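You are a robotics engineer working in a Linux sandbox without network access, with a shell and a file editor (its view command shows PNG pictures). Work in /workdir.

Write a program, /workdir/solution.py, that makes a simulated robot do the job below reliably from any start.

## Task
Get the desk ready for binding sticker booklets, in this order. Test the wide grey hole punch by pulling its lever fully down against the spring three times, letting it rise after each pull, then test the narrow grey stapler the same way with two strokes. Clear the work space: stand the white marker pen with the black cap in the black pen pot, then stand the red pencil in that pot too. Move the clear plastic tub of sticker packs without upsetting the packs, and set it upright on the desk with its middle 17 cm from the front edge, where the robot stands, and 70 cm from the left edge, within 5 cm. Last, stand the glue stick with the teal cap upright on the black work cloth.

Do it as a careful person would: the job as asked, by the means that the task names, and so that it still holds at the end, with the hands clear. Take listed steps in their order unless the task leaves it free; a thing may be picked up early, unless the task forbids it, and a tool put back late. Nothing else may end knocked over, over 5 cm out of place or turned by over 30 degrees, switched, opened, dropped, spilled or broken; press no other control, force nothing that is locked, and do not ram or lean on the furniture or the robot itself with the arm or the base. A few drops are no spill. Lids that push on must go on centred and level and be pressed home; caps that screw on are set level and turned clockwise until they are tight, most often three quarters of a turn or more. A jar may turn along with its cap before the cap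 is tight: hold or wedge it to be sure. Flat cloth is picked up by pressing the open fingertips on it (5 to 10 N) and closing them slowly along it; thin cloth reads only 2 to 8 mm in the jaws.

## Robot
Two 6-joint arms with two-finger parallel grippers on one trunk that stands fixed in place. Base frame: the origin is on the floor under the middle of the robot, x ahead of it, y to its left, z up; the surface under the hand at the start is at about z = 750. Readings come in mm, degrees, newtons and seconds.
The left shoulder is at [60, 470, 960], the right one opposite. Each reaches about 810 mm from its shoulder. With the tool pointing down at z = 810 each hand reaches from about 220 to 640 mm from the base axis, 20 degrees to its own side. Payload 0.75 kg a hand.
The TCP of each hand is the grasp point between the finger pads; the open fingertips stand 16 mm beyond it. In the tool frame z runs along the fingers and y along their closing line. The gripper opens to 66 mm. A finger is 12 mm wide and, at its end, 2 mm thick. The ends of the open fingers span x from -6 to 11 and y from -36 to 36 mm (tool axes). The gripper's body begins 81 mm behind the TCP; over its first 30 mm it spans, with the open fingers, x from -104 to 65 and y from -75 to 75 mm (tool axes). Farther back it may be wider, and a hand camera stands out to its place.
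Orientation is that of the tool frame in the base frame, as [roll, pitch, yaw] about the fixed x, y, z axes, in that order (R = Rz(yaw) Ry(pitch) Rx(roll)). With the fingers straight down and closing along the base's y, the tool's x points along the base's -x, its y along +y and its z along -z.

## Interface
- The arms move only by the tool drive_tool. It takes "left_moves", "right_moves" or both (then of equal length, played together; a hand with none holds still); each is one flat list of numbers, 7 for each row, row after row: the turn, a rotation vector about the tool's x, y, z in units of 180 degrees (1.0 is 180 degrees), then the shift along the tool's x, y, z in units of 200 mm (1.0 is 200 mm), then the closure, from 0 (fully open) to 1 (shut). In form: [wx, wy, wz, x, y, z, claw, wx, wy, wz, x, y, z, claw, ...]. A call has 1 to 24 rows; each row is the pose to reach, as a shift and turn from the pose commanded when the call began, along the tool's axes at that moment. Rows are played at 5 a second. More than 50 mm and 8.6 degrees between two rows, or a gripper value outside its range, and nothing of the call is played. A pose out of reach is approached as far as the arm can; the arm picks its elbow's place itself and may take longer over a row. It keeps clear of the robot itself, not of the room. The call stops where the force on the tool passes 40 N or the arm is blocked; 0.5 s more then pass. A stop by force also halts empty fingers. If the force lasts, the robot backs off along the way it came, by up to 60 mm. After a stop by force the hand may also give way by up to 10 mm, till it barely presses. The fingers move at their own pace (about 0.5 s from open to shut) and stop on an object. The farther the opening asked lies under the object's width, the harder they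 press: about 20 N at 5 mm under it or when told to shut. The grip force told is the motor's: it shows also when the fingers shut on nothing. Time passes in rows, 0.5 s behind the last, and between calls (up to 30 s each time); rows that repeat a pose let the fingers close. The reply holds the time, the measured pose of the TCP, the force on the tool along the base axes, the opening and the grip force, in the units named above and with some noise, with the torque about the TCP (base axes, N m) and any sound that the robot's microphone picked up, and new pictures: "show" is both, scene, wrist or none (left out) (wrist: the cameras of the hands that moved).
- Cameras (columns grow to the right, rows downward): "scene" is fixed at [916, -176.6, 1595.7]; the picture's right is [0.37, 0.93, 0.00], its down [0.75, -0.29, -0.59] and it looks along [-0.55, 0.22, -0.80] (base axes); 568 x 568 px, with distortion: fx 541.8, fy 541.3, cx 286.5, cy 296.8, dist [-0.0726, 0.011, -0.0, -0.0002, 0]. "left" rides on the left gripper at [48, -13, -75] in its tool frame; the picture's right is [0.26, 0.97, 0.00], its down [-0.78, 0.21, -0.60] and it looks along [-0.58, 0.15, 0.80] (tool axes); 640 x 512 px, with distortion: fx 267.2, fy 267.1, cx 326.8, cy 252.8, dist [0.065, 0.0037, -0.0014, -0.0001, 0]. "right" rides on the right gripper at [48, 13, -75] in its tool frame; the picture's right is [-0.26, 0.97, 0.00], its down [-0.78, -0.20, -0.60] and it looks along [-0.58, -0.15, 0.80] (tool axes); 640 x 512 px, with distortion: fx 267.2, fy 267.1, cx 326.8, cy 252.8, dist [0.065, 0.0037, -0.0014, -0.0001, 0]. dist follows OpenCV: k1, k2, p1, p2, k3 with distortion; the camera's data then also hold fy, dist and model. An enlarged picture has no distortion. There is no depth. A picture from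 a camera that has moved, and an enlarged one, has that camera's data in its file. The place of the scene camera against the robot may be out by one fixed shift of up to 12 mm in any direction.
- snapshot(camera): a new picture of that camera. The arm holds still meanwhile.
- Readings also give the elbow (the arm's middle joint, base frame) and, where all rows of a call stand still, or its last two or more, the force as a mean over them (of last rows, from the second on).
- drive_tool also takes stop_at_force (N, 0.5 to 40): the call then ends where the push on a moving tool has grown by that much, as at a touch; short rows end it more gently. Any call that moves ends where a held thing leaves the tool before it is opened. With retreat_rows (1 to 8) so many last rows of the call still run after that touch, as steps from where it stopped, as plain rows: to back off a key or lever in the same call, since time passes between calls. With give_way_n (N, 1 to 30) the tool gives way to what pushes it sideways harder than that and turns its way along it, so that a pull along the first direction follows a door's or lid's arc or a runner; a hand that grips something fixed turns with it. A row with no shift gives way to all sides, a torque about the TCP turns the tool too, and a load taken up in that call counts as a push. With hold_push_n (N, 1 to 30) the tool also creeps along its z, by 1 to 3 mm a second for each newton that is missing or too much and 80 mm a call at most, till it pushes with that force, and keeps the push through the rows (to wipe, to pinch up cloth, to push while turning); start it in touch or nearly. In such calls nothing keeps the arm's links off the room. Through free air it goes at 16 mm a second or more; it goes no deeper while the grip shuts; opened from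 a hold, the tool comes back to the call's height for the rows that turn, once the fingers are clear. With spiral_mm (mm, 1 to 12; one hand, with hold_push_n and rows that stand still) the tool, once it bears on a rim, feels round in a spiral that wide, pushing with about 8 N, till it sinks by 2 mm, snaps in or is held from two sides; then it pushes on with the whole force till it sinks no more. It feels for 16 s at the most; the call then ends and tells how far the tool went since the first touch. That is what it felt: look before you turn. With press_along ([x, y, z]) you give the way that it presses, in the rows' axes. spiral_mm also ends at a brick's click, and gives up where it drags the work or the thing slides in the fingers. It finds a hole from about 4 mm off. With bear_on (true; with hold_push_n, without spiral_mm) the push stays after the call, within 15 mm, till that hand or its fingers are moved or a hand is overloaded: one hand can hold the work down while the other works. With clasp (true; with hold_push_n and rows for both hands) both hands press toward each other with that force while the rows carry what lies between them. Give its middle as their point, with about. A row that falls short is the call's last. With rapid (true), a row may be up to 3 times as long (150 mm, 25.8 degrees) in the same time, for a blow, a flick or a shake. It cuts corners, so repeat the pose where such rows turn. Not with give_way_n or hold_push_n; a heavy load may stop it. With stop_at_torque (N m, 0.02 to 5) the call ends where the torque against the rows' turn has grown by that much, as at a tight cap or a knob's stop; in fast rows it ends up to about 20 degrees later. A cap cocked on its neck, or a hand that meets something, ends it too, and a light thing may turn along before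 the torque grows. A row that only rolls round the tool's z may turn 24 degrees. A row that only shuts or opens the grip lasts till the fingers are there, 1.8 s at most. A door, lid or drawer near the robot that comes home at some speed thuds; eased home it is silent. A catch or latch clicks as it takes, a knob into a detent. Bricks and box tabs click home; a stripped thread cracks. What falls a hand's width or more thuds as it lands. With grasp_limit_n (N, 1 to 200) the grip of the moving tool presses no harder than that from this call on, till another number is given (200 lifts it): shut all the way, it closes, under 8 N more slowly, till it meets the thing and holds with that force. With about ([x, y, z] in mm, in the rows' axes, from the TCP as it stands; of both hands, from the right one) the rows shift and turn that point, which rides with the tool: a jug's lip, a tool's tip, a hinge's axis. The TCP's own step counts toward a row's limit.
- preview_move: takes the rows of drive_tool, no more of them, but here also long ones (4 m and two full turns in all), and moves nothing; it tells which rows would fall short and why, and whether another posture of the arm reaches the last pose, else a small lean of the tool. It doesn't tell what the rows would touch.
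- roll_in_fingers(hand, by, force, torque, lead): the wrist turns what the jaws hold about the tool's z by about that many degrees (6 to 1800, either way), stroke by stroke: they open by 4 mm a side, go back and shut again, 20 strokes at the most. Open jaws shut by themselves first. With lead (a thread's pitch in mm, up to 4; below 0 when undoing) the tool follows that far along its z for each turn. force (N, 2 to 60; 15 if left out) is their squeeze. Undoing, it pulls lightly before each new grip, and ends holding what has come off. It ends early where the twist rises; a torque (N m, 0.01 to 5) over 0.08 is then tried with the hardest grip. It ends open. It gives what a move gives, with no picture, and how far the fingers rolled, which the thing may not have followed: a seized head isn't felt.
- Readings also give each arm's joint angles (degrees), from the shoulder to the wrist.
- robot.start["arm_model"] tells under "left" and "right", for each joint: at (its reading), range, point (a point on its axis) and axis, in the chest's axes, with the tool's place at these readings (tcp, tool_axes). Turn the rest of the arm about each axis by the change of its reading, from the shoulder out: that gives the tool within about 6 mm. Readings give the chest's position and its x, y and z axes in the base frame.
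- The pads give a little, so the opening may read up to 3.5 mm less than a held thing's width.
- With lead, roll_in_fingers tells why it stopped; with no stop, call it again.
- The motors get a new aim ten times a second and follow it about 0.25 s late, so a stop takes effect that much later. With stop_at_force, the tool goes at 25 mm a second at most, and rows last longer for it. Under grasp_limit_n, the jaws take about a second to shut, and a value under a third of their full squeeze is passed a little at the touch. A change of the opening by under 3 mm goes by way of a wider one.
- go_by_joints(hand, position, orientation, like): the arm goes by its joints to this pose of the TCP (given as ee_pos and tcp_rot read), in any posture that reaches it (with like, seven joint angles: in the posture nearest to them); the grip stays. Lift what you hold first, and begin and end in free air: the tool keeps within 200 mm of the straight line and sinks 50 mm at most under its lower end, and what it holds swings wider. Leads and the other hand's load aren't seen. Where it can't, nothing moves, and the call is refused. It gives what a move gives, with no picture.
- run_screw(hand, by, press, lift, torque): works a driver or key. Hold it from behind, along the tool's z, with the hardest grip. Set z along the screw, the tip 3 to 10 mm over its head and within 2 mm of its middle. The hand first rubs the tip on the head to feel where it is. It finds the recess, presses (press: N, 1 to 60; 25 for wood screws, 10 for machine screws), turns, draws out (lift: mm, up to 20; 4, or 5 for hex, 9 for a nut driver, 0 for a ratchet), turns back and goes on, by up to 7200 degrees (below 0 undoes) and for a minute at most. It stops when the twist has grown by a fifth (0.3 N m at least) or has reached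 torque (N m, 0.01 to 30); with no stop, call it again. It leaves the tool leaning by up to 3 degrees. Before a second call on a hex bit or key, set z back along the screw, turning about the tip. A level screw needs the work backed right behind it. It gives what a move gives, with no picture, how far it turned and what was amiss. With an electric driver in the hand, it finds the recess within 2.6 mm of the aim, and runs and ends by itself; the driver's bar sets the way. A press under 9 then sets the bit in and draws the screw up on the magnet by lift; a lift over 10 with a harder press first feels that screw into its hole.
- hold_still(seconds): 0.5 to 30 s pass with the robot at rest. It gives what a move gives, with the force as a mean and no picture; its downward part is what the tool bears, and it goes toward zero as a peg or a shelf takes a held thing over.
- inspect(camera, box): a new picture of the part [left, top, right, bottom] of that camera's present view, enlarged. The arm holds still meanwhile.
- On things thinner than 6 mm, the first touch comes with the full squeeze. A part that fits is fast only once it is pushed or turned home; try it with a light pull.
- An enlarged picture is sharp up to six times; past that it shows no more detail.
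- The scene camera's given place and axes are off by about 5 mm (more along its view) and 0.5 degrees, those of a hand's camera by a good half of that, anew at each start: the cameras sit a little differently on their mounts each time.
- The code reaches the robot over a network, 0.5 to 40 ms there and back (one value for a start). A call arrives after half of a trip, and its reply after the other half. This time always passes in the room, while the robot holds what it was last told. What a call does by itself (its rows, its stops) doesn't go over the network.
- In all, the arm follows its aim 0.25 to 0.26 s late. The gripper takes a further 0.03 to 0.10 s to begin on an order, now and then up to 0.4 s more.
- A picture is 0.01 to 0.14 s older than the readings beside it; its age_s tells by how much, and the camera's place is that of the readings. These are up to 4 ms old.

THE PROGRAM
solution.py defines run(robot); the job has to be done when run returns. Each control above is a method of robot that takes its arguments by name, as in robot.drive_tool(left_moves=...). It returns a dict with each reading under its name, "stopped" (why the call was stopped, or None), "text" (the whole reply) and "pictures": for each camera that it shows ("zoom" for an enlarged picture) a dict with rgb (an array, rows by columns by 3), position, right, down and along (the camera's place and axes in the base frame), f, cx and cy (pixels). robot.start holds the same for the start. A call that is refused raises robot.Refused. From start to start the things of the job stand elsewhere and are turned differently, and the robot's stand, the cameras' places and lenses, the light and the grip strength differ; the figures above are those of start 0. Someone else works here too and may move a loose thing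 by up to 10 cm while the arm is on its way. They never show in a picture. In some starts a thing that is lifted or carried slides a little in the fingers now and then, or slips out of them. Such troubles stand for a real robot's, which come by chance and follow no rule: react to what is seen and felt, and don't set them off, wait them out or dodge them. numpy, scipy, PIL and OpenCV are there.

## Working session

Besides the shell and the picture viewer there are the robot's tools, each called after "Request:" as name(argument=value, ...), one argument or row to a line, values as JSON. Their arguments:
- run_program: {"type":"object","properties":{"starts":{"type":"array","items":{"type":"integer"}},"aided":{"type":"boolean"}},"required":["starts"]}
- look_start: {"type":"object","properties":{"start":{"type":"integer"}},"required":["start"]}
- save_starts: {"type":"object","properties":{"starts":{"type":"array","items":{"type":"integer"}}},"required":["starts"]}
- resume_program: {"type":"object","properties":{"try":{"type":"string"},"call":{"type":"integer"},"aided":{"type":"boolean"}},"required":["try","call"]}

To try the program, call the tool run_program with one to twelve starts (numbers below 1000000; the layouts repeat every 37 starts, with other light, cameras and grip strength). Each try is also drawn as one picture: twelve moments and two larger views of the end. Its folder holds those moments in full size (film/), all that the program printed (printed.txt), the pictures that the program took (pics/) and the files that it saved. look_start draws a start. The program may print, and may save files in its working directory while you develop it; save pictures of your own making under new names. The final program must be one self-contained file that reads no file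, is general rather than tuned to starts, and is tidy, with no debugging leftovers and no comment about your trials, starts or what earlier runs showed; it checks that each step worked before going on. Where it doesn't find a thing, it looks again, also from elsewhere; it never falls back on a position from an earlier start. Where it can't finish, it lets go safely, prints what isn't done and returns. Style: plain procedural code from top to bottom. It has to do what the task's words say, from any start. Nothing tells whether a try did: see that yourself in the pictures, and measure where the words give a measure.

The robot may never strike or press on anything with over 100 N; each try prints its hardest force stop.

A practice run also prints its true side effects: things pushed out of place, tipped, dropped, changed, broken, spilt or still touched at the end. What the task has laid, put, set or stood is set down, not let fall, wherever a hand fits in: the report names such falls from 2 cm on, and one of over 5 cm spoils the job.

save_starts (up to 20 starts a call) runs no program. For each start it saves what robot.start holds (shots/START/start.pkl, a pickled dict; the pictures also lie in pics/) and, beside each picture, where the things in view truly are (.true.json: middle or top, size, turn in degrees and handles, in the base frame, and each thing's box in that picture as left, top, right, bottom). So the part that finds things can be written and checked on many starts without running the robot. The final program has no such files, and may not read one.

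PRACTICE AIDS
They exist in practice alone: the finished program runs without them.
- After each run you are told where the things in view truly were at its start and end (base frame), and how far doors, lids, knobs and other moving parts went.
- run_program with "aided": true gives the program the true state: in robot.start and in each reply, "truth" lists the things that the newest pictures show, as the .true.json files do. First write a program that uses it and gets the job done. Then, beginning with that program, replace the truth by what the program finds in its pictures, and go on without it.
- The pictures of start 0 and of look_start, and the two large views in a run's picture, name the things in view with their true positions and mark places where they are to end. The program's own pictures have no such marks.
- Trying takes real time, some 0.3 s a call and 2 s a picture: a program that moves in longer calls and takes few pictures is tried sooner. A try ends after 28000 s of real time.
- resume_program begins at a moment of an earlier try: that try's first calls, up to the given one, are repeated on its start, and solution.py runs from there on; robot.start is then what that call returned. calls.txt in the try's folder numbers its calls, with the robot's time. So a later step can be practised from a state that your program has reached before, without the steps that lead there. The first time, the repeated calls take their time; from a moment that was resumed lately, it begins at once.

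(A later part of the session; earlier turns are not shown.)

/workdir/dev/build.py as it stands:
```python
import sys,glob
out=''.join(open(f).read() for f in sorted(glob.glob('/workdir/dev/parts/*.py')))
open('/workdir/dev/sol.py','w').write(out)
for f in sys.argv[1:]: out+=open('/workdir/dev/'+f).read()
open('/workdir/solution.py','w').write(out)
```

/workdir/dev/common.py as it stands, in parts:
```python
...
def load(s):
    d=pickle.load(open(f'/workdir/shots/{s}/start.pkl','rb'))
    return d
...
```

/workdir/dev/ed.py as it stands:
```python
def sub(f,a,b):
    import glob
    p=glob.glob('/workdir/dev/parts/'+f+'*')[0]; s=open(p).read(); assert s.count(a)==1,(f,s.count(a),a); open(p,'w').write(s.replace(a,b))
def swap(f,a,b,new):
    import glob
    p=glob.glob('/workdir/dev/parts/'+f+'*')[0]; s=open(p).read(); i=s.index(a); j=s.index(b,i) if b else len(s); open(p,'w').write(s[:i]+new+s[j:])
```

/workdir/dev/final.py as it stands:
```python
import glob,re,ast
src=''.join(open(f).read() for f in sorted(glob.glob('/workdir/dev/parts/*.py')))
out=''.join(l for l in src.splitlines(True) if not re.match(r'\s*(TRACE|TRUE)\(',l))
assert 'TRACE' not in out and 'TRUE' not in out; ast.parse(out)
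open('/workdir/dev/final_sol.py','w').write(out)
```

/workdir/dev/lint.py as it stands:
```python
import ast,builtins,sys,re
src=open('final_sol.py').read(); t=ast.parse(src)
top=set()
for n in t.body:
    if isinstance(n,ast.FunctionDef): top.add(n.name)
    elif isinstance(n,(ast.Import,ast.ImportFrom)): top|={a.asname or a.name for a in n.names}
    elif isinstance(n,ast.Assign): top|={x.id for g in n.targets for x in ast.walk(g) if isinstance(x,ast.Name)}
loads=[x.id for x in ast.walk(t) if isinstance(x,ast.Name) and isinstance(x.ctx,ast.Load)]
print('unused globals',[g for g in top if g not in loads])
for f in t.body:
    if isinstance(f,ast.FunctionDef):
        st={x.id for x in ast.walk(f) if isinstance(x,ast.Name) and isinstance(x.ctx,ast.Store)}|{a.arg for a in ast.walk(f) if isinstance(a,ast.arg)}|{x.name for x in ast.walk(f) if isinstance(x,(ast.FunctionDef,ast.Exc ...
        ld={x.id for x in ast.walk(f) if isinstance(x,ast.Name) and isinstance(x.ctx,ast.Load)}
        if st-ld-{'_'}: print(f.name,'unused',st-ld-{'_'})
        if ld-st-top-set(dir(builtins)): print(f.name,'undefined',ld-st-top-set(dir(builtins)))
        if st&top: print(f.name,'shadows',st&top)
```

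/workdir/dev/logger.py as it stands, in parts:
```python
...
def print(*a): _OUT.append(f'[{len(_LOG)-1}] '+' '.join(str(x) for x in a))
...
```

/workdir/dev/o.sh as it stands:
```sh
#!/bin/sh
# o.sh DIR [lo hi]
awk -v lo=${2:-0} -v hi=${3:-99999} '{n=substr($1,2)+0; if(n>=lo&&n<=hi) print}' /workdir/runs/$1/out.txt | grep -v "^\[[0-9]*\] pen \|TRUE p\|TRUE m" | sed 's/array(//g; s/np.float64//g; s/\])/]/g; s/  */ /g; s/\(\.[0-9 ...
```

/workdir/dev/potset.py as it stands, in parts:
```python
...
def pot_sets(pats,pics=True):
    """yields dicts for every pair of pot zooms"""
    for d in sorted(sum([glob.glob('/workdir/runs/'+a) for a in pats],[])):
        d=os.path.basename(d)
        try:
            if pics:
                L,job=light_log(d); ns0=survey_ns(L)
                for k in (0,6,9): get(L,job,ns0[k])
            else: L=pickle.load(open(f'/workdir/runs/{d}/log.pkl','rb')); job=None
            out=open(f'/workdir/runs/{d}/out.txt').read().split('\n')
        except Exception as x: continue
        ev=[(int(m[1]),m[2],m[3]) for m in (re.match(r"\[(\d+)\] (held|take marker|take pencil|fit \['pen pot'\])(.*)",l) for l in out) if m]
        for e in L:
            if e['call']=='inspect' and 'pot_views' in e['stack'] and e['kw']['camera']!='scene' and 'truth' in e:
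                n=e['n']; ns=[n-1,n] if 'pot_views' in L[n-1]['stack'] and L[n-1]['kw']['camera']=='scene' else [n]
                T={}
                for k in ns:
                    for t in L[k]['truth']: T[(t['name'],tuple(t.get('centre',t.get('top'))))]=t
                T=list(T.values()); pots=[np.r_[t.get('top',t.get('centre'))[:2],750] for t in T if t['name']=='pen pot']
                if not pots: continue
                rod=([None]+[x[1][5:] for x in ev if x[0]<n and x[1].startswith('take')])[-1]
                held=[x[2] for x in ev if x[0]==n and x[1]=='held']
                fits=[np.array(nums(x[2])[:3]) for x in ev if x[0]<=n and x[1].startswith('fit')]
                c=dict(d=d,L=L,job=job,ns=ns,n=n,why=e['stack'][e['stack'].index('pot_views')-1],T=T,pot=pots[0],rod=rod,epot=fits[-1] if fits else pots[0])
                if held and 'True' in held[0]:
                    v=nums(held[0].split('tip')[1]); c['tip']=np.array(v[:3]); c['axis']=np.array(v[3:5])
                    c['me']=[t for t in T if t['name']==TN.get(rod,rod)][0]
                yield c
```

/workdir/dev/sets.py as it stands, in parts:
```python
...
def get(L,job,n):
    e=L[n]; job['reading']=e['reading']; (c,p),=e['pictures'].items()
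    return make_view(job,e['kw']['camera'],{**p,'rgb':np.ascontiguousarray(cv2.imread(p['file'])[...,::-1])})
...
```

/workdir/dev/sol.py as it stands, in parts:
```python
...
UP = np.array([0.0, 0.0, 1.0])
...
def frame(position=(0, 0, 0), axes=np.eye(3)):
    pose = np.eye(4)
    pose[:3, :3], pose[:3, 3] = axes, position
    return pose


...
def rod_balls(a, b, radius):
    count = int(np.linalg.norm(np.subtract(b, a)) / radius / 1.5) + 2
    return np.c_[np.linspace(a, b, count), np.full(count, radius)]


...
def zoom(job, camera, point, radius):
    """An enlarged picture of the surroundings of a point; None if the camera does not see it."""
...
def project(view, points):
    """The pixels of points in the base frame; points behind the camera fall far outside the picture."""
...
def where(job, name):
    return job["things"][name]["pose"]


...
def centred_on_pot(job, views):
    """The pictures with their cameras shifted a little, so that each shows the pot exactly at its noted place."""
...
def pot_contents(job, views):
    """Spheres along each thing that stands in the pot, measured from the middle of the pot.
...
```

```bash
cd /workdir/dev; cat mkres.py; echo ----; cat res.py; echo ---; cat logger.py; ./o.sh 048_start33 120 155; ./o.sh 048_start117 130 190; sed -n 140,150p ../runs/048_start33/calls.txt | cut -c1-200
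```

```text
from t6 import *
import pickle,sys
d,call,step=sys.argv[1],int(sys.argv[2]),int(sys.argv[3]); L=pickle.load(open(f'/workdir/runs/{d}/log.pkl','rb'))
s=int(d.split('start')[1])%37; job=layout(s); T={}
for e in L[:call+1]:
    for t in e.get('truth',[]):
        if t['name']=='pencil' and t['centre'][2]<760 or t['name'] in('sticker tub','glue stick') or t['name']=='pen pot' and 'top' in t: T[t['name']]=t
th={n:t['pose'] for n,t in job['things'].items() if step<=3 or n!='marker' and (step<=4 or n!='pencil')}
if 'sticker tub' in T: th['tub']=frame((*T['sticker tub']['centre'][:2],750),turn_z(T['sticker tub']['yaw']))
if 'pen pot' in T: th['pen pot']=frame((*T['pen pot']['top'][:2],750))
if 'pencil' in T and 'pencil' in th: th['pencil']=frame((*T['pencil']['centre'][:2],th['pencil'][2,3]),turn_z(T['pencil']['yaw']))
nx=[e for e in L[call+1:] if 'aim' in e][0]
open('res.py','w').write(f'''

def survey(job):
    set_errors(job,np.array({L[0]['errors'].tolist()})); job['tub_goal']=np.array({list(map(float,job['goal']))+[750.]}); job['keep_out']={[tuple(map(float,b)) for b in job['keep_out']]}
    for n,p in { {n:p.tolist() for n,p in th.items()} }.items(): note(job,n,np.array(p))
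    for h,p in { {h:p.tolist() for h,p in nx['aim'].items()} }.items(): job[h]['aim']=np.array(p)
_nj=new_job
def new_job(robot):
    job=_nj(robot); survey(job); return job
STEPS[:]=STEPS[{step}:]
''')
----


def survey(job):
    set_errors(job,np.array([0.25044900143646637, -0.14538273655882086, -0.10816532748851496, 1.5856318757293248, 5.7926444096195215, -6.013181899691409, 0.855451176157304, 0.11221888059622062, 0.5086062403640262, -3.655664566693817, -0.09296780921131102, 2.82993446393873, 0.11184666726542095, -0.030004590416788702, -0.0721735084271428, 0.6170033696054454, -0.37610868929162766, 3.005192887553209, 1.0238208648538787, -1.690402372661735, 3.3130771189914805, 0.6931758752020625, -0.2206329574804063, 0.0007498964404730963, -1.25359346388612, -0.8242952644079974, 2.3219183915283197, 0.0018426159870673408, 0.05134720446397937, 0.10787308060360092, -1.78967326643773, 5.474564003212982, 2.5514840486720916, -1.0078042212104663, 0.5701256151670914, -0.9605795416336886])); job['tub_goal']=np.array([270.0, 250.0, 750.0]); job['keep_out']=[(719.8147545195113, -53.81475451951127, -135.0, 220.0, 100.0, 0.0, 860.0)]
    for n,p in {'hole punch': [[-1.0, 1.2246467991473532e-16, 0.0, 290.0], [-1.2246467991473532e-16, -1.0, 0.0, -110.0], [0.0, 0.0, 1.0, 750.0], [0.0, 0.0, 0.0, 1.0]], 'stapler': [[6.123233995736766e-17, -1.0, 0.0, 310.0], [1.0, 6.123233995736766e-17, 0.0, 70.0], [0.0, 0.0, 1.0, 750.0], [0.0, 0.0, 0.0, 1.0]], 'pencil': [[0.17364817766693041, 0.984807753012208, 0.0, 169.0], [-0.984807753012208, 0.17364817766693041, 0.0, 233.0], [0.0, 0.0, 1.0, 754.0], [0.0, 0.0, 0.0, 1.0]], 'glue stick': [[6.123233995736766e-17, 0.0, -1.0, 322.0], [0.0, 1.0, 0.0, -200.0], [1.0, 0.0, 6.123233995736766e-17, 798.5], [0.0, 0.0, 0.0, 1.0]], 'pen pot': [[1.0, 0.0, 0.0, 458.0],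 [0.0, 1.0, 0.0, 462.0], [0.0, 0.0, 1.0, 750.0], [0.0, 0.0, 0.0, 1.0]], 'tub': [[-0.7071067811865475, 0.7071067811865476, 0.0, 589.0], [-0.7071067811865476, -0.7071067811865475, 0.0, 77.0], [0.0, 0.0, 1.0, 750.0], [0.0, 0.0, 0.0, 1.0]]}.items(): note(job,n,np.array(p))
    for h,p in {'left': [[-0.8291962790256208, -0.5555157840935019, 0.06193338738553618, 285.16274636639645], [-0.5578458218821536, 0.8294362780652722, -0.02904306522826082, 620.3000716510405], [-0.03523591716827778, -0.058631683006802486, -0.9976576346067323, 1058.862911384956], [0.0, 0.0, 0.0, 1.0]], 'right': [[-0.8402718003153214, 0.541753513477916, 0.02112894292628536, 279.0608733094496], [0.5421423832286705, 0.8399568088861349, 0.023541357500334648, -620.7549914254093], [-0.004993786337653938, 0.031236034321831686, -0.9994995609092878, 1059.2193850926485], [0.0, 0.0, 0.0, 1.0]]}.items(): job[h]['aim']=np.array(p)
    note(job,'pencil',frame((171.7,202.9,754),turn_z(-87)))
_nj=new_job
def new_job(robot):
    job=_nj(robot); survey(job); return job
STEPS[:]=STEPS[4:]
---


import pickle as _pickle, time as _time, traceback as _tb
_LOG=[]; _JOB={}
class _Robot:
    def __init__(s,r):
        s.r=r; s.start=r.start; s.Refused=r.Refused; s.note('start',{},r.start)
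    def note(s,name,kw,r):
        d={k:v for k,v in r.items() if k!='pictures'}; d['pictures']={c:{k:v for k,v in p.items() if k!='rgb'} for c,p in r.get('pictures',{}).items()}
        d['call']=name; d['kw']=kw; d['n']=len(_LOG); d['stack']=[f.name for f in _tb.extract_stack()[:-2]][-7:]
        if 'job' in _JOB:
            j=_JOB['job']; d['aim']={h:j[h]['aim'].copy() for h in SIDE}
        _LOG.append(d)
    def __getattr__(s,name):
        def f(**kw):
            r=getattr(s.r,name)(**kw); s.note(name,kw,r); return r
        return f
_print=print; _OUT=[]
def print(*a): _OUT.append(f'[{len(_LOG)-1}] '+' '.join(str(x) for x in a))
TRACE=print
def TRUE(job,*names):
    T=[e for e in _LOG if 'truth' in e]
    for t in (T[-1]['truth'] if T else []):
        if t['name'] in(names or ('marker pen','pencil')): print('   TRUE',t['name'],t.get('centre',t.get('top')),'yaw',t.get('yaw',''),'tilt',t.get('tilt',''),t.get('foot_top_z',''))
np.set_printoptions(precision=1,suppress=True,linewidth=200)
_new_job=new_job
def new_job(robot):
    _JOB['job']=_new_job(robot); return _JOB['job']
_run=run
def run(robot):
    try: _run(_Robot(robot))
    except Exception: print(_tb.format_exc()); _print('CRASH')
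    finally:
        j=_JOB['job']; _LOG[0]['errors']=np.concatenate([j['scene_error']]+[j[h][k] for h in SIDE for k in('offsets','mount_error','base_error')])
        _pickle.dump(_LOG,open('log.pkl','wb')); open('out.txt','w').write('\n'.join(_OUT)+'\n')
[122] fit ['pen pot'] [539.9 394.8 750. ] 0 [0.91, 0.68, 0.22, 0.91]
[122] centred scene [-0. -0. -0.6] 0.35
[122] centred right [ 0. 0.8 -0.2] 0.4
[122] held True [8.8] [8.1] ([ 0. , -0.8, -0. ], [ 3.1, 1. , -1.3]) tip [563. 394.2 941.1] axis [ 1.1 -0.3]
[122] entry ((39.69), [ 10.5, -25.5, 0. ], 8.0, 18) 1800
[127] fit ['pen pot'] [539.4 394.9 750. ] 0 [0.9, 0.24, 0.42, 0.9]
[127] centred scene [-0. 0.6 -0.8] 0.36
[127] centred right [ 0. 0.2 -0.2] 0.4
[127] held True [8.8] [8.1] ([-0. , 1.2, 0. ], [ 1. , -1.7, -1.5]) tip [549.7 366.8 949.9] axis [-1.5 0.3]
[131] centred scene [-0. 0.4 -0.6] 0.38
[131] centred right [0. 0.4 0. ] 0.41
[131] held True [9.6] [8.4] ([-0. , -0. , 0.1], [-2.2, -0.1, 0.1]) tip [550.8 370.1 899.8] axis [-0.1 -0. ]
[131] at [ 0.9 0.7 -3.2] [-4.6, 0.5, 1.7]
[131] pot [9.1] [ 0.3 -0. 0. ]
[134] centred scene [-0. 0.4 -0.6] 0.4
[134] centred right [0. 0.4 0. ] 0.41
[134] held True [9.3] [8.6] ([-0. , -0.2, -0. ], [-0.5, -0.1, -0.4]) tip [549.2 368.6 874.8] axis [ 0.1 -0. ]
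[134] at [-0.8 -0.8 -1.2] [1.5, -1.2, 6.6]
[134] pot [9.1] [0. 0.1 0. ]
[141] centred scene [-0. 0.4 -0.6] 0.37
[141] centred right [ 0. 0.2 -0.2] 0.4
[141] held True [9.6] [8.8] ([-0. , -0. , 0.2], [-0.5, -0.4, 0.3]) tip [550.8 369.6 847.6] axis [-0.1 -0.1]
[141] at [ 0.9 0.2 -0.4] [-7.8, 3.2, 1.4]
[141] pot [9.1] [ 0.3 -0. 0. ]
[142] stage [ 0. -0.7 71.2] [2.5, -2.6, 5.8]
[143] stage [ 0.6 -0.7 43.4] [1.1, 0.2, 5.5]
[144] bottom [ 0.1 -1.1 7.8] [-7.3, 5.0, 3.9]
[146] released pencil [14.7]
[152] fit ['pen pot'] [539.4 394.9 750. ] 0 [0.97, 0.23, 0.26, 0.97]
[152] centred scene [-0. 0.2 -0.8] 0.39
[152] centred right [ 0. 0.6 -0.4] 0.39
[152] top red marker [ -5.5 -15.4 137.2] [ 1.2 9.3 -56.5] 1.17
[152] top marker [ 4.8 4.6 138.4] [ 0.1 -0.2 -57.3] 0.41
[152] pencil top 0.56
[154] All done.
[130] fit ['pen pot'] [618. 136.3 750. ] 0 [0.85, 0.41, 0.27, 0.85]
[130] centred scene [-0. 0.2 -0.2] 0.36
[130] centred right [-0. 1. -0.4] 0.4
[130] top red marker [ 3.5 17.3 140.1] [ 0. 0.4 -57.3] 1.06
[130] top marker [ -0.6 -13.1 139.4] [ -1.5 -0.4 -57.3] 0.47
[136] fit ['pencil'] [322.5 106.7 754. ] -56 [0.83, 0.6, 0.63, 0.83, 0.58]
[141] fit ['pencil'] [321.7 108.2 754. ] -56 [0.77, 0.64, 0.61, 0.77, 0.59]
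[141] last look pencil [ 0. 0. -0.] [-1.7 0.1 0. ] 0.73 0.77
[143] take pencil ([0.3, 0.3, 0. ], [ 1. , 1.8, -1.2]) 6.1 [-3.7, 6.7, 8.7]
[150] down ([-0.3, -0.1, 0.1], [-1.7, 0.1, -0. ]) [-3.3, 4.7, 7.1]
[150] TRUE sticker tub [639.0, -123.0, 783.0] yaw -135.0 tilt 0 [750.0, 816.0]
[150] TRUE glue stick [355.0, -410.0, 798.0] yaw 153.0 tilt 0 [750.0, 847.0]
[153] released pencil [79.5]
[157] fit ['pencil'] [310.9 116.5 754. ] -90 [0.85, 0.71, 0.71, 0.85, 0.67]
[164] fit ['pencil'] [309.6 112.3 754. ] -91 [0.88, 0.82, 0.71, 0.88, 0.71]
[164] last look pencil [ 0. 0. -1.5] [ 4.2 -1.4 0. ] 0.81 0.88
[166] take pencil ([ 0.1, -0.1, 0.4], [-0.1, 0.9, -1.2]) 6.2 [-7.5, 3.4, 5.6]
[167] entry ((26.92), [12., 0., 0.], 19.0, -18) 780
[173] fit ['pen pot'] [618.1 136.2 750. ] 0 [0.82, 0.23, 0.25, 0.82]
[173] centred scene [-0. 0.4 -0.2] 0.34
[173] centred right [-0. 1.2 -0.4] 0.38
[173] held True [8.1] [8.7] ([ 0. , -0.1, -0.6], [-0.6, -2.6, 0.5]) tip [633.1 142.9 946.7] axis [0.1 0.1]
[179] centred scene [0. 0.6 0. ] 0.33
[179] centred right [-0. 1.2 -0.4] 0.4
[179] held True [8.4] [9.] ([ 0. , -0. , 0.2], [ 0.9, -0.7, -0.5]) tip [629.4 135.9 902.2] axis [-0.3 -0.2]
[179] at [-0.7 -0.3 -0.8] [6.1, -5.6, -5.3]
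[179] pot [8.] [ 0.1 -0.1 0. ]
[183] centred scene [-0. 0.4 0.2] 0.29
[183] centred right [ 0. 1.2 -0.8] 0.34
[183] held True [8.2] [8.6] ([-0. , 9.6, -0.6], [ 1.5, 0.3, -9.6]) tip [652.5 129.7 876.2] axis [ 9.2 -2.2]
[183] at [22.4 -6.4 0.2] [-4.3, 1.6, 5.4]
[186] fit ['pen pot'] [618. 136.2 750. ] 0 [0.82, 0.39, 0.29, 0.82]
[186] centred scene [ 0. 0.2 -0.2] 0.3
[186] centred right [-0. 1.2 -0.4] 0.35
[186] top red marker [ 3. 19.1 139.1] [ 0.6 0.8 -57.3] 1.16
[186] top marker [ 34.9 -9.5 137.3] [-11.2 6.5 -55.8] 0.28
[186] entry ((24.78), [-12., -24., 0.], 13.0, -18) 420
140 297.9 s inspect
141 298.0 s inspect
142 301.3 s drive_tool
143 303.6 s drive_tool
144 306.4 s drive_tool
145 307.5 s drive_tool
146 309.9 s drive_tool
147 314.4 s drive_tool
148 319.0 s drive_tool
149 320.3 s drive_tool
150 320.3 s snapshot
```

```bash
cd /workdir/dev; cat > t86.py <<'E'
from potset import *
import ds
log=[]; ds.TRACE=lambda *a: log.append(a)
ims=[]; seen={}
for c in pot_sets(sys.argv[1:]):
    if c['why']=='study_pot' and c['rod']!='pencil':
        job,L=c['job'],c['L']; V=[get(L,job,n) for n in c['ns']]; job['things']['pen pot']={'pose':frame(c['epot'])}
        V=centred_on_pot(job,V); k=seen[c['d']]=seen.get(c['d'],0)+1
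        if k>2: continue
        row=[]
        for v in V:
            u=project(v,c['epot']+[0,0,100]); s=np.linalg.norm(project(v,c['epot']+[0,0,100]+75*v['eye'][:3,0])-u)
            M=np.array([[200/s,0,200-u[0]*200/s],[0,200/s,200-u[1]*200/s]])
            row.append(cv2.warpAffine(v['rgb'],M,(400,400),flags=cv2.INTER_CUBIC))
        ims.append(np.vstack(row))
cv2.imwrite('../viz/a.png',np.hstack(ims[:4])[...,::-1])
E
python3 t86.py 048_start117 047_start117
```

```text
(no output)
```

View /workdir/viz/a.png

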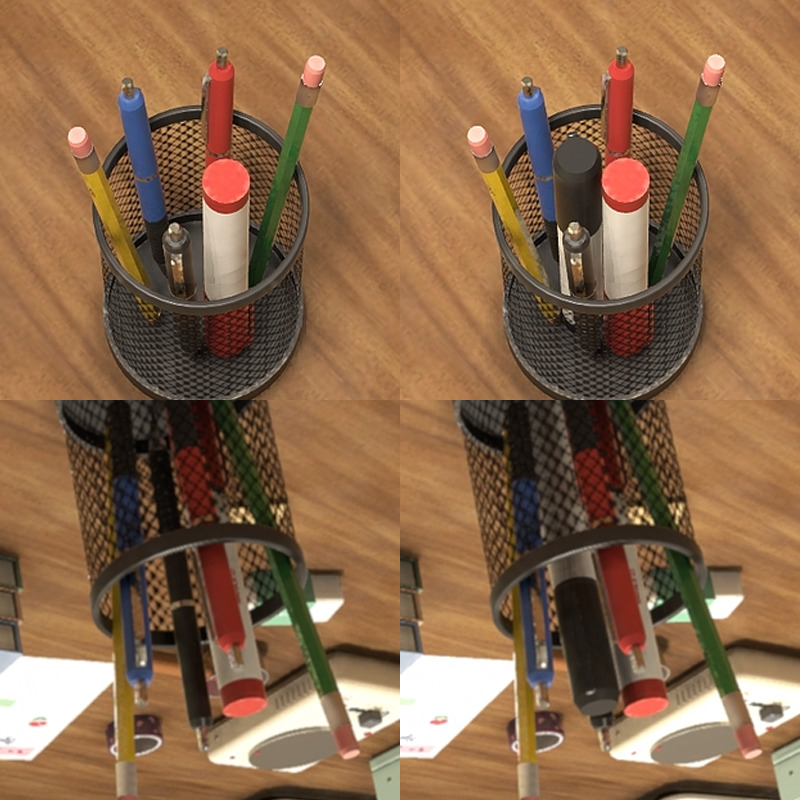

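```bash
cd /workdir/dev; python3 - <<'E'
s=open('potset.py').read()
s=s.replace("why=e['stack'][e['stack'].index('pot_views')-1]","why=[x for x in e['stack'][:e['stack'].index('pot_views')] if x!='find_pot'][-1]")
open('potset.py','w').write(s)
E
cat > t87.py <<'E'
from potset import *
import ds
log=[]; ds.TRACE=lambda *a: log.append(a); seen={}; E=[]
for c in pot_sets(sys.argv[1:]):
    job,L=c['job'],c['L']
    if c['why']=='lower_into_pot' and c['rod']=='marker' and 'tip' in c: job['at']=(c['tip']-c['epot'])*[1,1,0]
    if c['why']=='study_pot' and c['rod']!='pencil':
        V=[get(L,job,n) for n in c['ns']]; job['things']['pen pot']={'pose':frame(c['epot'])}; V=centred_on_pot(job,V)
        if 'at' not in job: job['before']['marker']=V,c['epot']; continue
        if c['d'] in seen: continue
        me=[t for t in c['T'] if t['name']=='marker pen'][0]
        if me['centre'][2]<800: continue
        seen[c['d']]=1
        job['potted']={'marker':job['at']}; res=[]
        for end in (1,-1):
            job['held_end']['marker']=end; del log[:]; C=pot_contents(job,V); a=[a for a in log if a[0]=='top'][1]; res.append((a[4],end,a[2]+a[3]/57.3*67))
        f,end,mid=max(res,key=lambda r:r[0]); tr=(np.array(me['centre'])-c['pot'])[:2]; E.append(np.linalg.norm(mid[:2]-tr))
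        print(c['d'].ljust(14),end,f,'true',tr,'err',mid[:2]-tr,'set err',job['at'][:2]-tr)
print(np.sort(E))
E
python3 t87.py '035_*' '037_*' '047_*' '048_*'
```

```text
035_start1004  -1 0.27 true [3. 5.] err [-26.7 -17.7] set err [ 0.8 -0.8]
035_start1005  1 0.54 true [ 5. -5.] err [-1. -2.] set err [ 1.2 -0.6]
035_start1031  1 0.33 true [-4. 10.] err [-3.9  0.7] set err [ 7.3 -1.1]
037_start1004  1 0.32 true [5. 8.] err [3.3 0.8] set err [-0.8 -3.4]
037_start1005  1 0.48 true [ 7. -7.] err [-1.1 -1.1] set err [0.3 0.5]
037_start1031  1 0.38 true [-1.  6.] err [ 0.6 -0.6] set err [0.3 2.8]
037_start143   -1 0.33 true [1. 7.] err [  1.7 -20.6] set err [-0.2  0.3]
047_start1016  1 0.47 true [10. -1.] err [-0.1 -0.1] set err [-1.7  1.2]
047_start112   1 0.09 true [ 7. -6.] err [12.8 -8.9] set err [0.3 1.4]
047_start117   -1 0.45 true [ 7. -5.] err [-6.1 -5.7] set err [0.3 0.6]
047_start133   -1 0.37 true [-13. -25.] err [-3.5 -0.5] set err [3.4 2.1]
047_start28    -1 0.58 true [ 6. -3.] err [0.5 0.5] set err [0.5 4.3]
047_start33    1 0.43 true [2. 3.] err [4.9 2.7] set err [4.6 1.6]
048_start1016  -1 0.53 true [6. 0.] err [1.3 0.8] set err [ 3.5 -2. ]
048_start112   1 0.06 true [ 6. -7.] err [ -6.5 -22.1] set err [2.1 4.6]
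048_start117   -1 0.52 true [ 5. -8.] err [-8.1 -6.5] set err [3.8 5.1]
048_start133   -1 0.35 true [ 6. -2.] err [-0.5  1. ] set err [-0.7  1.8]
048_start28    -1 0.45 true [4. 5.] err [4.8 1.7] set err [4.4 3.3]
048_start33    1 0.4 true [4. 3.] err [1.4 0.9] set err [0.5 3.1]
[ 0.1  0.7  0.8  1.1  1.5  1.6  1.7  2.2  3.4  3.6  4.   5.1  5.6  8.4 10.4 15.6 20.7 23.  32. ]
```

```bash
cd /workdir/dev; cat > /tmp/e.py <<'E'
from ed import sub,swap
sub('70','''job["held_end"]["marker"]])
''','''job["held_end"]["marker"]])
        kept["marker as let go"] = rod_balls(job["potted"]["marker"] + 13 * UP, job["potted"]["marker"] + 132 * UP, 10)
''')
sub('70','job["potted"].remove(name)','del job["potted"][name]')
sub('65','job["potted"].add(name)','job["potted"][name] = np.r_[(rest - where(job, "pen pot"))[:2, 3], 0]')
sub('30','"potted": set()','"potted": {}')
E
PYTHONPATH=. python3 /tmp/e.py; python3 - <<'E'
import pickle,numpy as np
np.set_printoptions(precision=2,suppress=True,linewidth=200)
L=pickle.load(open('/workdir/runs/048_start33/log.pkl','rb'))
for n in (141,142,143,144,145,146):
    e=L[n]; print(n,e['call'],e.get('left_ee_pos'),e.get('left_tcp_rot'),e.get('left_gripper_width'),[ (t['centre'],t['yaw'],t['tilt'],t['foot_top_z']) for t in e.get('truth',[]) if t['name']=='pencil'][:1])
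    if n>=145: print(np.reshape(e['kw']['left_moves'],(-1,7))*[180,180,180,200,200,200,1])
E
grep -n "take pencil" -A3 ../runs/048_start33/out.txt
```

```text
141 inspect None None None [([554.0, 361.0, 941.0], -58.0, 90, [854.0, 1027.0])]
142 drive_tool [530.1, 378.5, 961.5] [171.3, -55.5, 29.6] 5.4 [([553.0, 361.0, 914.0], -72.0, 90, [828.0, 1000.0])]
143 drive_tool [530.8, 379.4, 933.7] [172.7, -55.5, 29.0] 5.4 [([554.0, 361.0, 886.0], -141.0, 89, [800.0, 972.0])]
144 drive_tool [532.0, 375.5, 898.0] [177.6, -55.6, 25.2] 5.4 [([555.0, 358.0, 850.0], 134.0, 88, [764.0, 937.0])]
145 drive_tool [531.8, 375.7, 897.5] [178.0, -55.4, 24.9] 23.9 [([562.0, 397.0, 827.0], -108.0, 88, [753.0, 902.0])]
[[-0.    0.    0.    0.    0.    0.    0.64]
 [-0.    0.    0.    0.    0.    0.    0.64]
 [-0.    0.    0.    0.    0.    0.    0.64]]
146 drive_tool [491.2, 358.1, 938.1] [177.8, -55.3, 24.6] 23.9 [([562.0, 397.0, 827.0], -108.0, 88, [753.0, 902.0])]
[[ -0.46   0.43  -0.49   7.54  -1.35  -7.46   0.64]
 [ -0.53   0.36  -0.46   8.56  -1.48 -17.13   0.64]
 [ -0.6    0.27  -0.42   9.58  -1.59 -26.8    0.64]
 [ -0.68   0.19  -0.39  10.59  -1.69 -36.47   0.64]
 [ -0.75   0.1   -0.34  11.59  -1.79 -46.13   0.64]
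 [ -0.83   0.01  -0.3   12.58  -1.88 -55.79   0.64]
 [ -0.89  -0.06  -0.26  13.31  -1.91 -62.55   0.64]
 [ -0.92  -0.09  -0.25  13.57  -1.96 -65.44   0.64]
 [ -0.92  -0.09  -0.25  13.57  -1.96 -65.44   0.64]]
102:[113] take pencil (array([-0.2,  0.2,  0.1]), array([-1.3,  1.2, -0.2])) 5.8 [-1.8, -0.1, 8.5]
103-[114]    TRUE marker pen [547.0, 390.0, 821.0] yaw 39.0 tilt 90 [754.0, 889.0]
104-[114]    TRUE pencil [362.0, 272.0, 787.0] yaw -170.0 tilt 5 [782.0, 792.0]
105-[114]    TRUE marker pen [537.0, 371.0, 821.0] yaw -176.0 tilt 90 [754.0, 889.0]
```

```bash
cd /workdir; cat > solution.py <<'E'
def run(robot):
    def show(r,t): print(t,r.get('left_gripper_width'),[(t['centre'],t['yaw'],t['tilt'],t['foot_top_z']) for t in r.get('truth',[]) if t['name']=='pencil'][:1])
    robot.snapshot(camera='left')
    for o in (10.5,10.5,16,24):
        r=robot.drive_tool(left_moves=[0,0,0,0,0,0,1-o/66]*2,show='wrist'); show(r,o)
E
```

```text
(no output)
```

Request:
resume_program(
  try="048_start33",
  call=144,
  aided=true,
)

```text
start 33: the program ran to its end; ended at 311 s after 5 calls; force stops 0; side effects: none; picture: runs/049_start33/film.png
truly, at the start (base frame, mm): hole punch lever middle [330.0, -110.0, 808.0], turned to -0.0 degrees (shut 0.0, open 16.0); stapler arm middle [360.0, 69.0, 791.0], turned to -0.0 degrees (shut 0.0, open 9.0); marker pen middle [426.0, 80.0, 759.0], turned -110.0 degrees; pencil middle [365.0, 270.0, 754.0], turned -170.0 degrees; sticker tub middle [639.0, 77.0, 783.0], turned -135.0 degrees; desk front strip top [275.0, 50.0, 750.0], turned -90.0 degrees; glue stick middle [336.0, -208.0, 798.0], turned 138.0 degrees; work cloth middle [567.0, -239.0, 751.0]; hole punch middle [340.0, -110.0, 769.0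], turned -90.0 degrees; stapler middle [360.0, 70.0, 766.0], turned -90.0 degrees; pen middle [516.0, 379.0, 825.0], turned 14.0 degrees; pencil middle [519.0, 408.0, 839.0], turned -41.0 degrees; pencil middle [567.0, 366.0, 839.0], turned 140.0 degrees; marker pen middle [537.0, 371.0, 821.0], turned -176.0 degrees; pen middle [550.0, 414.0, 825.0], turned -100.0 degrees; pen middle [570.0, 397.0, 825.0], turned -162.0 degrees
truly, at the end (base frame, mm): hole punch lever middle [330.0, -110.0, 808.0], turned to -0.0 degrees (shut 0.0, open 16.0); stapler arm middle [360.0, 69.0, 791.0], turned to -0.0 degrees (shut 0.0, open 9.0); marker pen middle [546.0, 391.0, 822.0], turned -3.0 degrees; pen pot top [543.0, 387.0, 754.0], turned 78.0 degrees; pencil middle [562.0, 397.0, 827.0], turned -108.0 degrees; sticker tub middle [639.0, 77.0, 783.0], turned -135.0 degrees; desk front strip top [275.0, 50.0, 750.0], turned -90.0 degrees; glue stick middle [336.0, -208.0, 798.0], turned 138.0 degrees; work cloth middle [567.0, -239.0, 751.0]; pencil middle [567.0, 366.0, 839.0], turned 141.0 degrees; pen middle [516.0, 379.0, 825.0], turned 14.0 degrees; pencil middle [519.0, 408.0, 839.0], turned -41.0 degrees; marker pen middle [537.0, 371.0, 821.0], turned -176.0 degrees; pen middle [570.0, 397.0, 824.0], turned -163.0 degrees; pen middle [550.0, 414.0, 825.0], turned -100.0 degrees; pen pot middle [543.0, 387.0, 799.0], turned 78.0 degrees
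truly, parts that move: hole punch lever turns from 0 (shut) to 16 (open) degrees: -0 at the start, -0 to -0 on the way, -0 at the end; stapler arm turns from 0 (shut) to 9 (open) degrees: -0 at the start, -0 to -0 on the way, -0 at the end; pen case lid turns from 0 (shut) to 115 (open) degrees: -0 at the start, -0 to -0 on the way, -0 at the end; resin lamp switch slides from 0 (shut) to 12 (open) mm: 0 at the start, 0 to 0 on the way, 0 at the end
10.5 10.4 [([562.0, 397.0, 827.0], -108.0, 86, [753.0, 902.0])]
10.5 10.4 [([562.0, 397.0, 827.0], -108.0, 86, [753.0, 902.0])]
16 16.2 [([562.0, 397.0, 827.0], -108.0, 86, [753.0, 902.0])]
24 24.5 [([562.0, 397.0, 827.0], -108.0, 86, [753.0, 902.0])]
```

```bash
cd /workdir/dev; ls ../runs/049_start33/pics ../runs/048_start33/pics | tail -42 | tr '\n' ' '; python3 - <<'E'
import cv2,glob,numpy as np
a=sorted(glob.glob('/workdir/runs/049_start33/pics/*left.png')); z=sorted(glob.glob('/workdir/runs/048_start33/pics/*zoom.png'))[-4:]
print(a,z)
top=np.hstack([cv2.resize(cv2.imread(f)[100:420,130:530],(800,640),interpolation=cv2.INTER_CUBIC) for f in a[-5:-3]])
bot=np.hstack([cv2.resize(cv2.imread(f),(400,400)) for f in z])
cv2.imwrite('/workdir/viz/a.png',np.vstack([top,bot]))
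E
```

```text
133_zoom.json 133_zoom.png 144_right.json 144_right.png 145_zoom.json 145_zoom.png 146_zoom.json 146_zoom.png 151_zoom.json 151_zoom.png 152_zoom.json 152_zoom.png 156_zoom.json 156_zoom.png 157_zoom.json 157_zoom.png 159_zoom.json 159_zoom.png 160_zoom.json 160_zoom.png 166_zoom.json 166_zoom.png 167_zoom.json 167_zoom.png 178_right.json 178_right.png 179_zoom.json 179_zoom.png 180_zoom.json 180_zoom.png  ../runs/049_start33/pics: 174_left.json 174_left.png 175_left.json 175_left.png 176_left.json 176_left.png 177_left.json 177_left.png 178_left.json 178_left.png ['/workdir/runs/049_start33/pics/174_left.png', '/workdir/runs/049_start33/pics/175_left.png', '/workdir/runs/049_start33/pics/176_left.png', '/workdir/runs/049_start33/pics/177_left.png', '/workdir/runs/049_start33/pics/178_left.png'] ['/workdir/runs/048_start33/pics/166_zoom.png', '/workdir/runs/048_start33/pics/167_zoom.png', '/workdir/runs/048_start33/pics/179_zoom.png', '/workdir/runs/048_start33/pics/180_zoom.png']
```

View /workdir/viz/a.png

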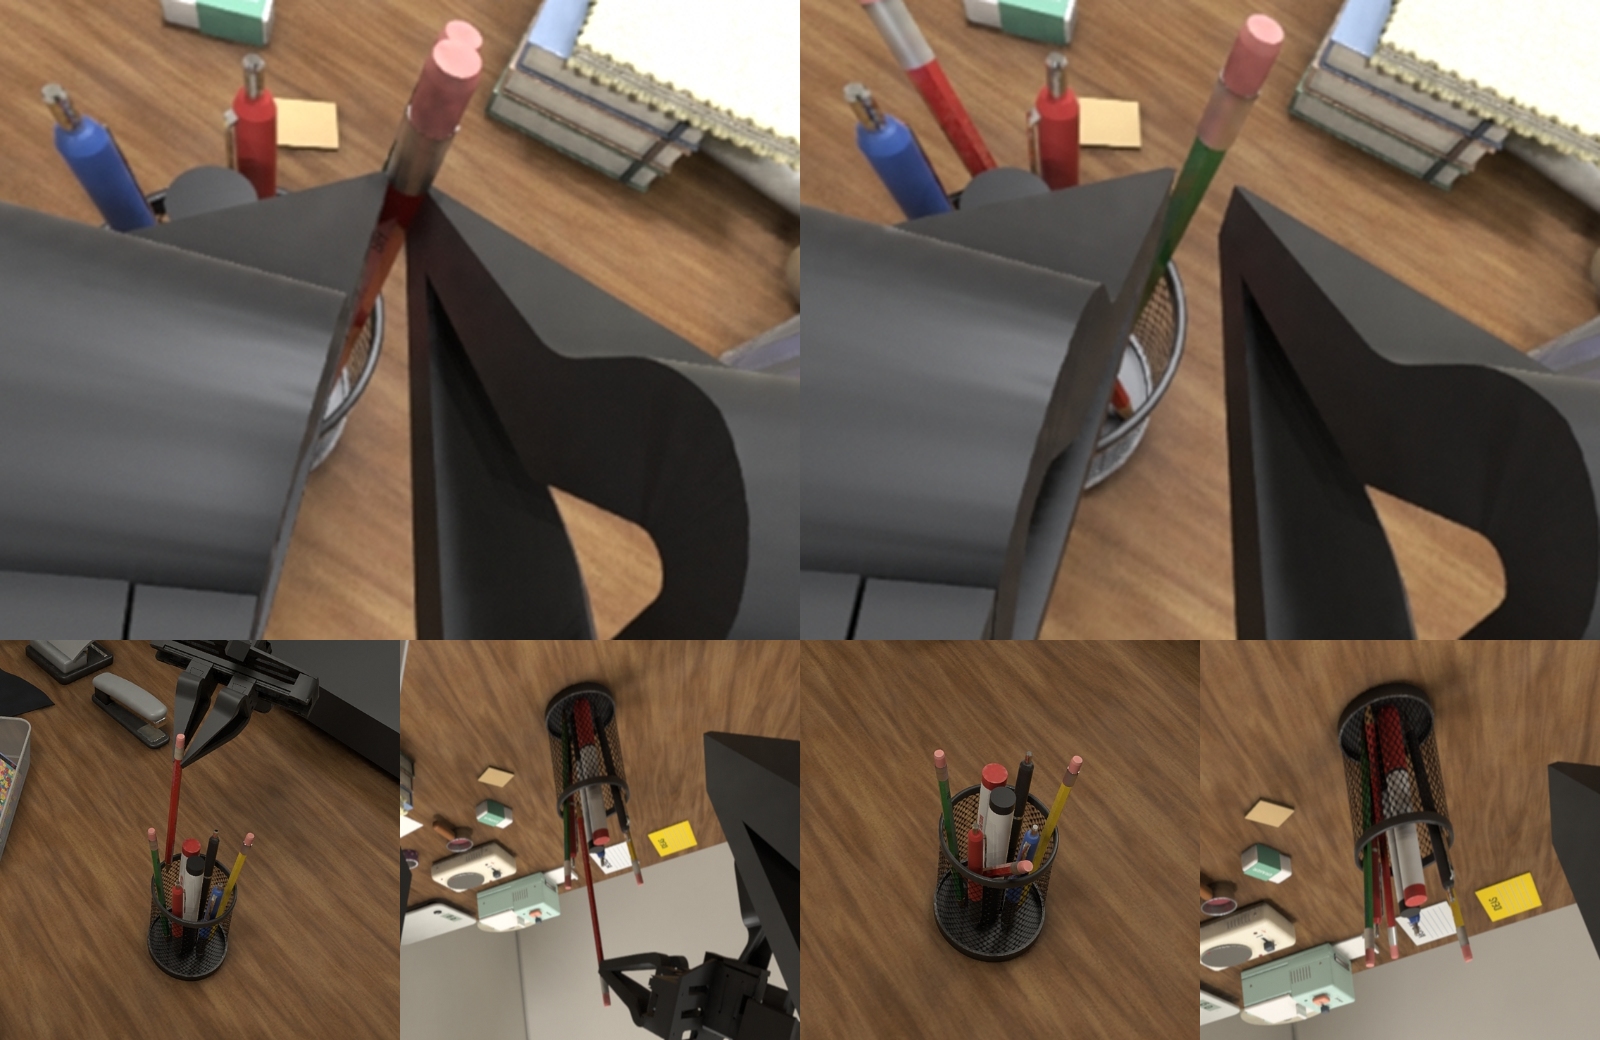

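```bash
cd /workdir/dev; python3 build.py logger.py; python3 final.py; python3 lint.py
```

```text
unused globals ['run']
```

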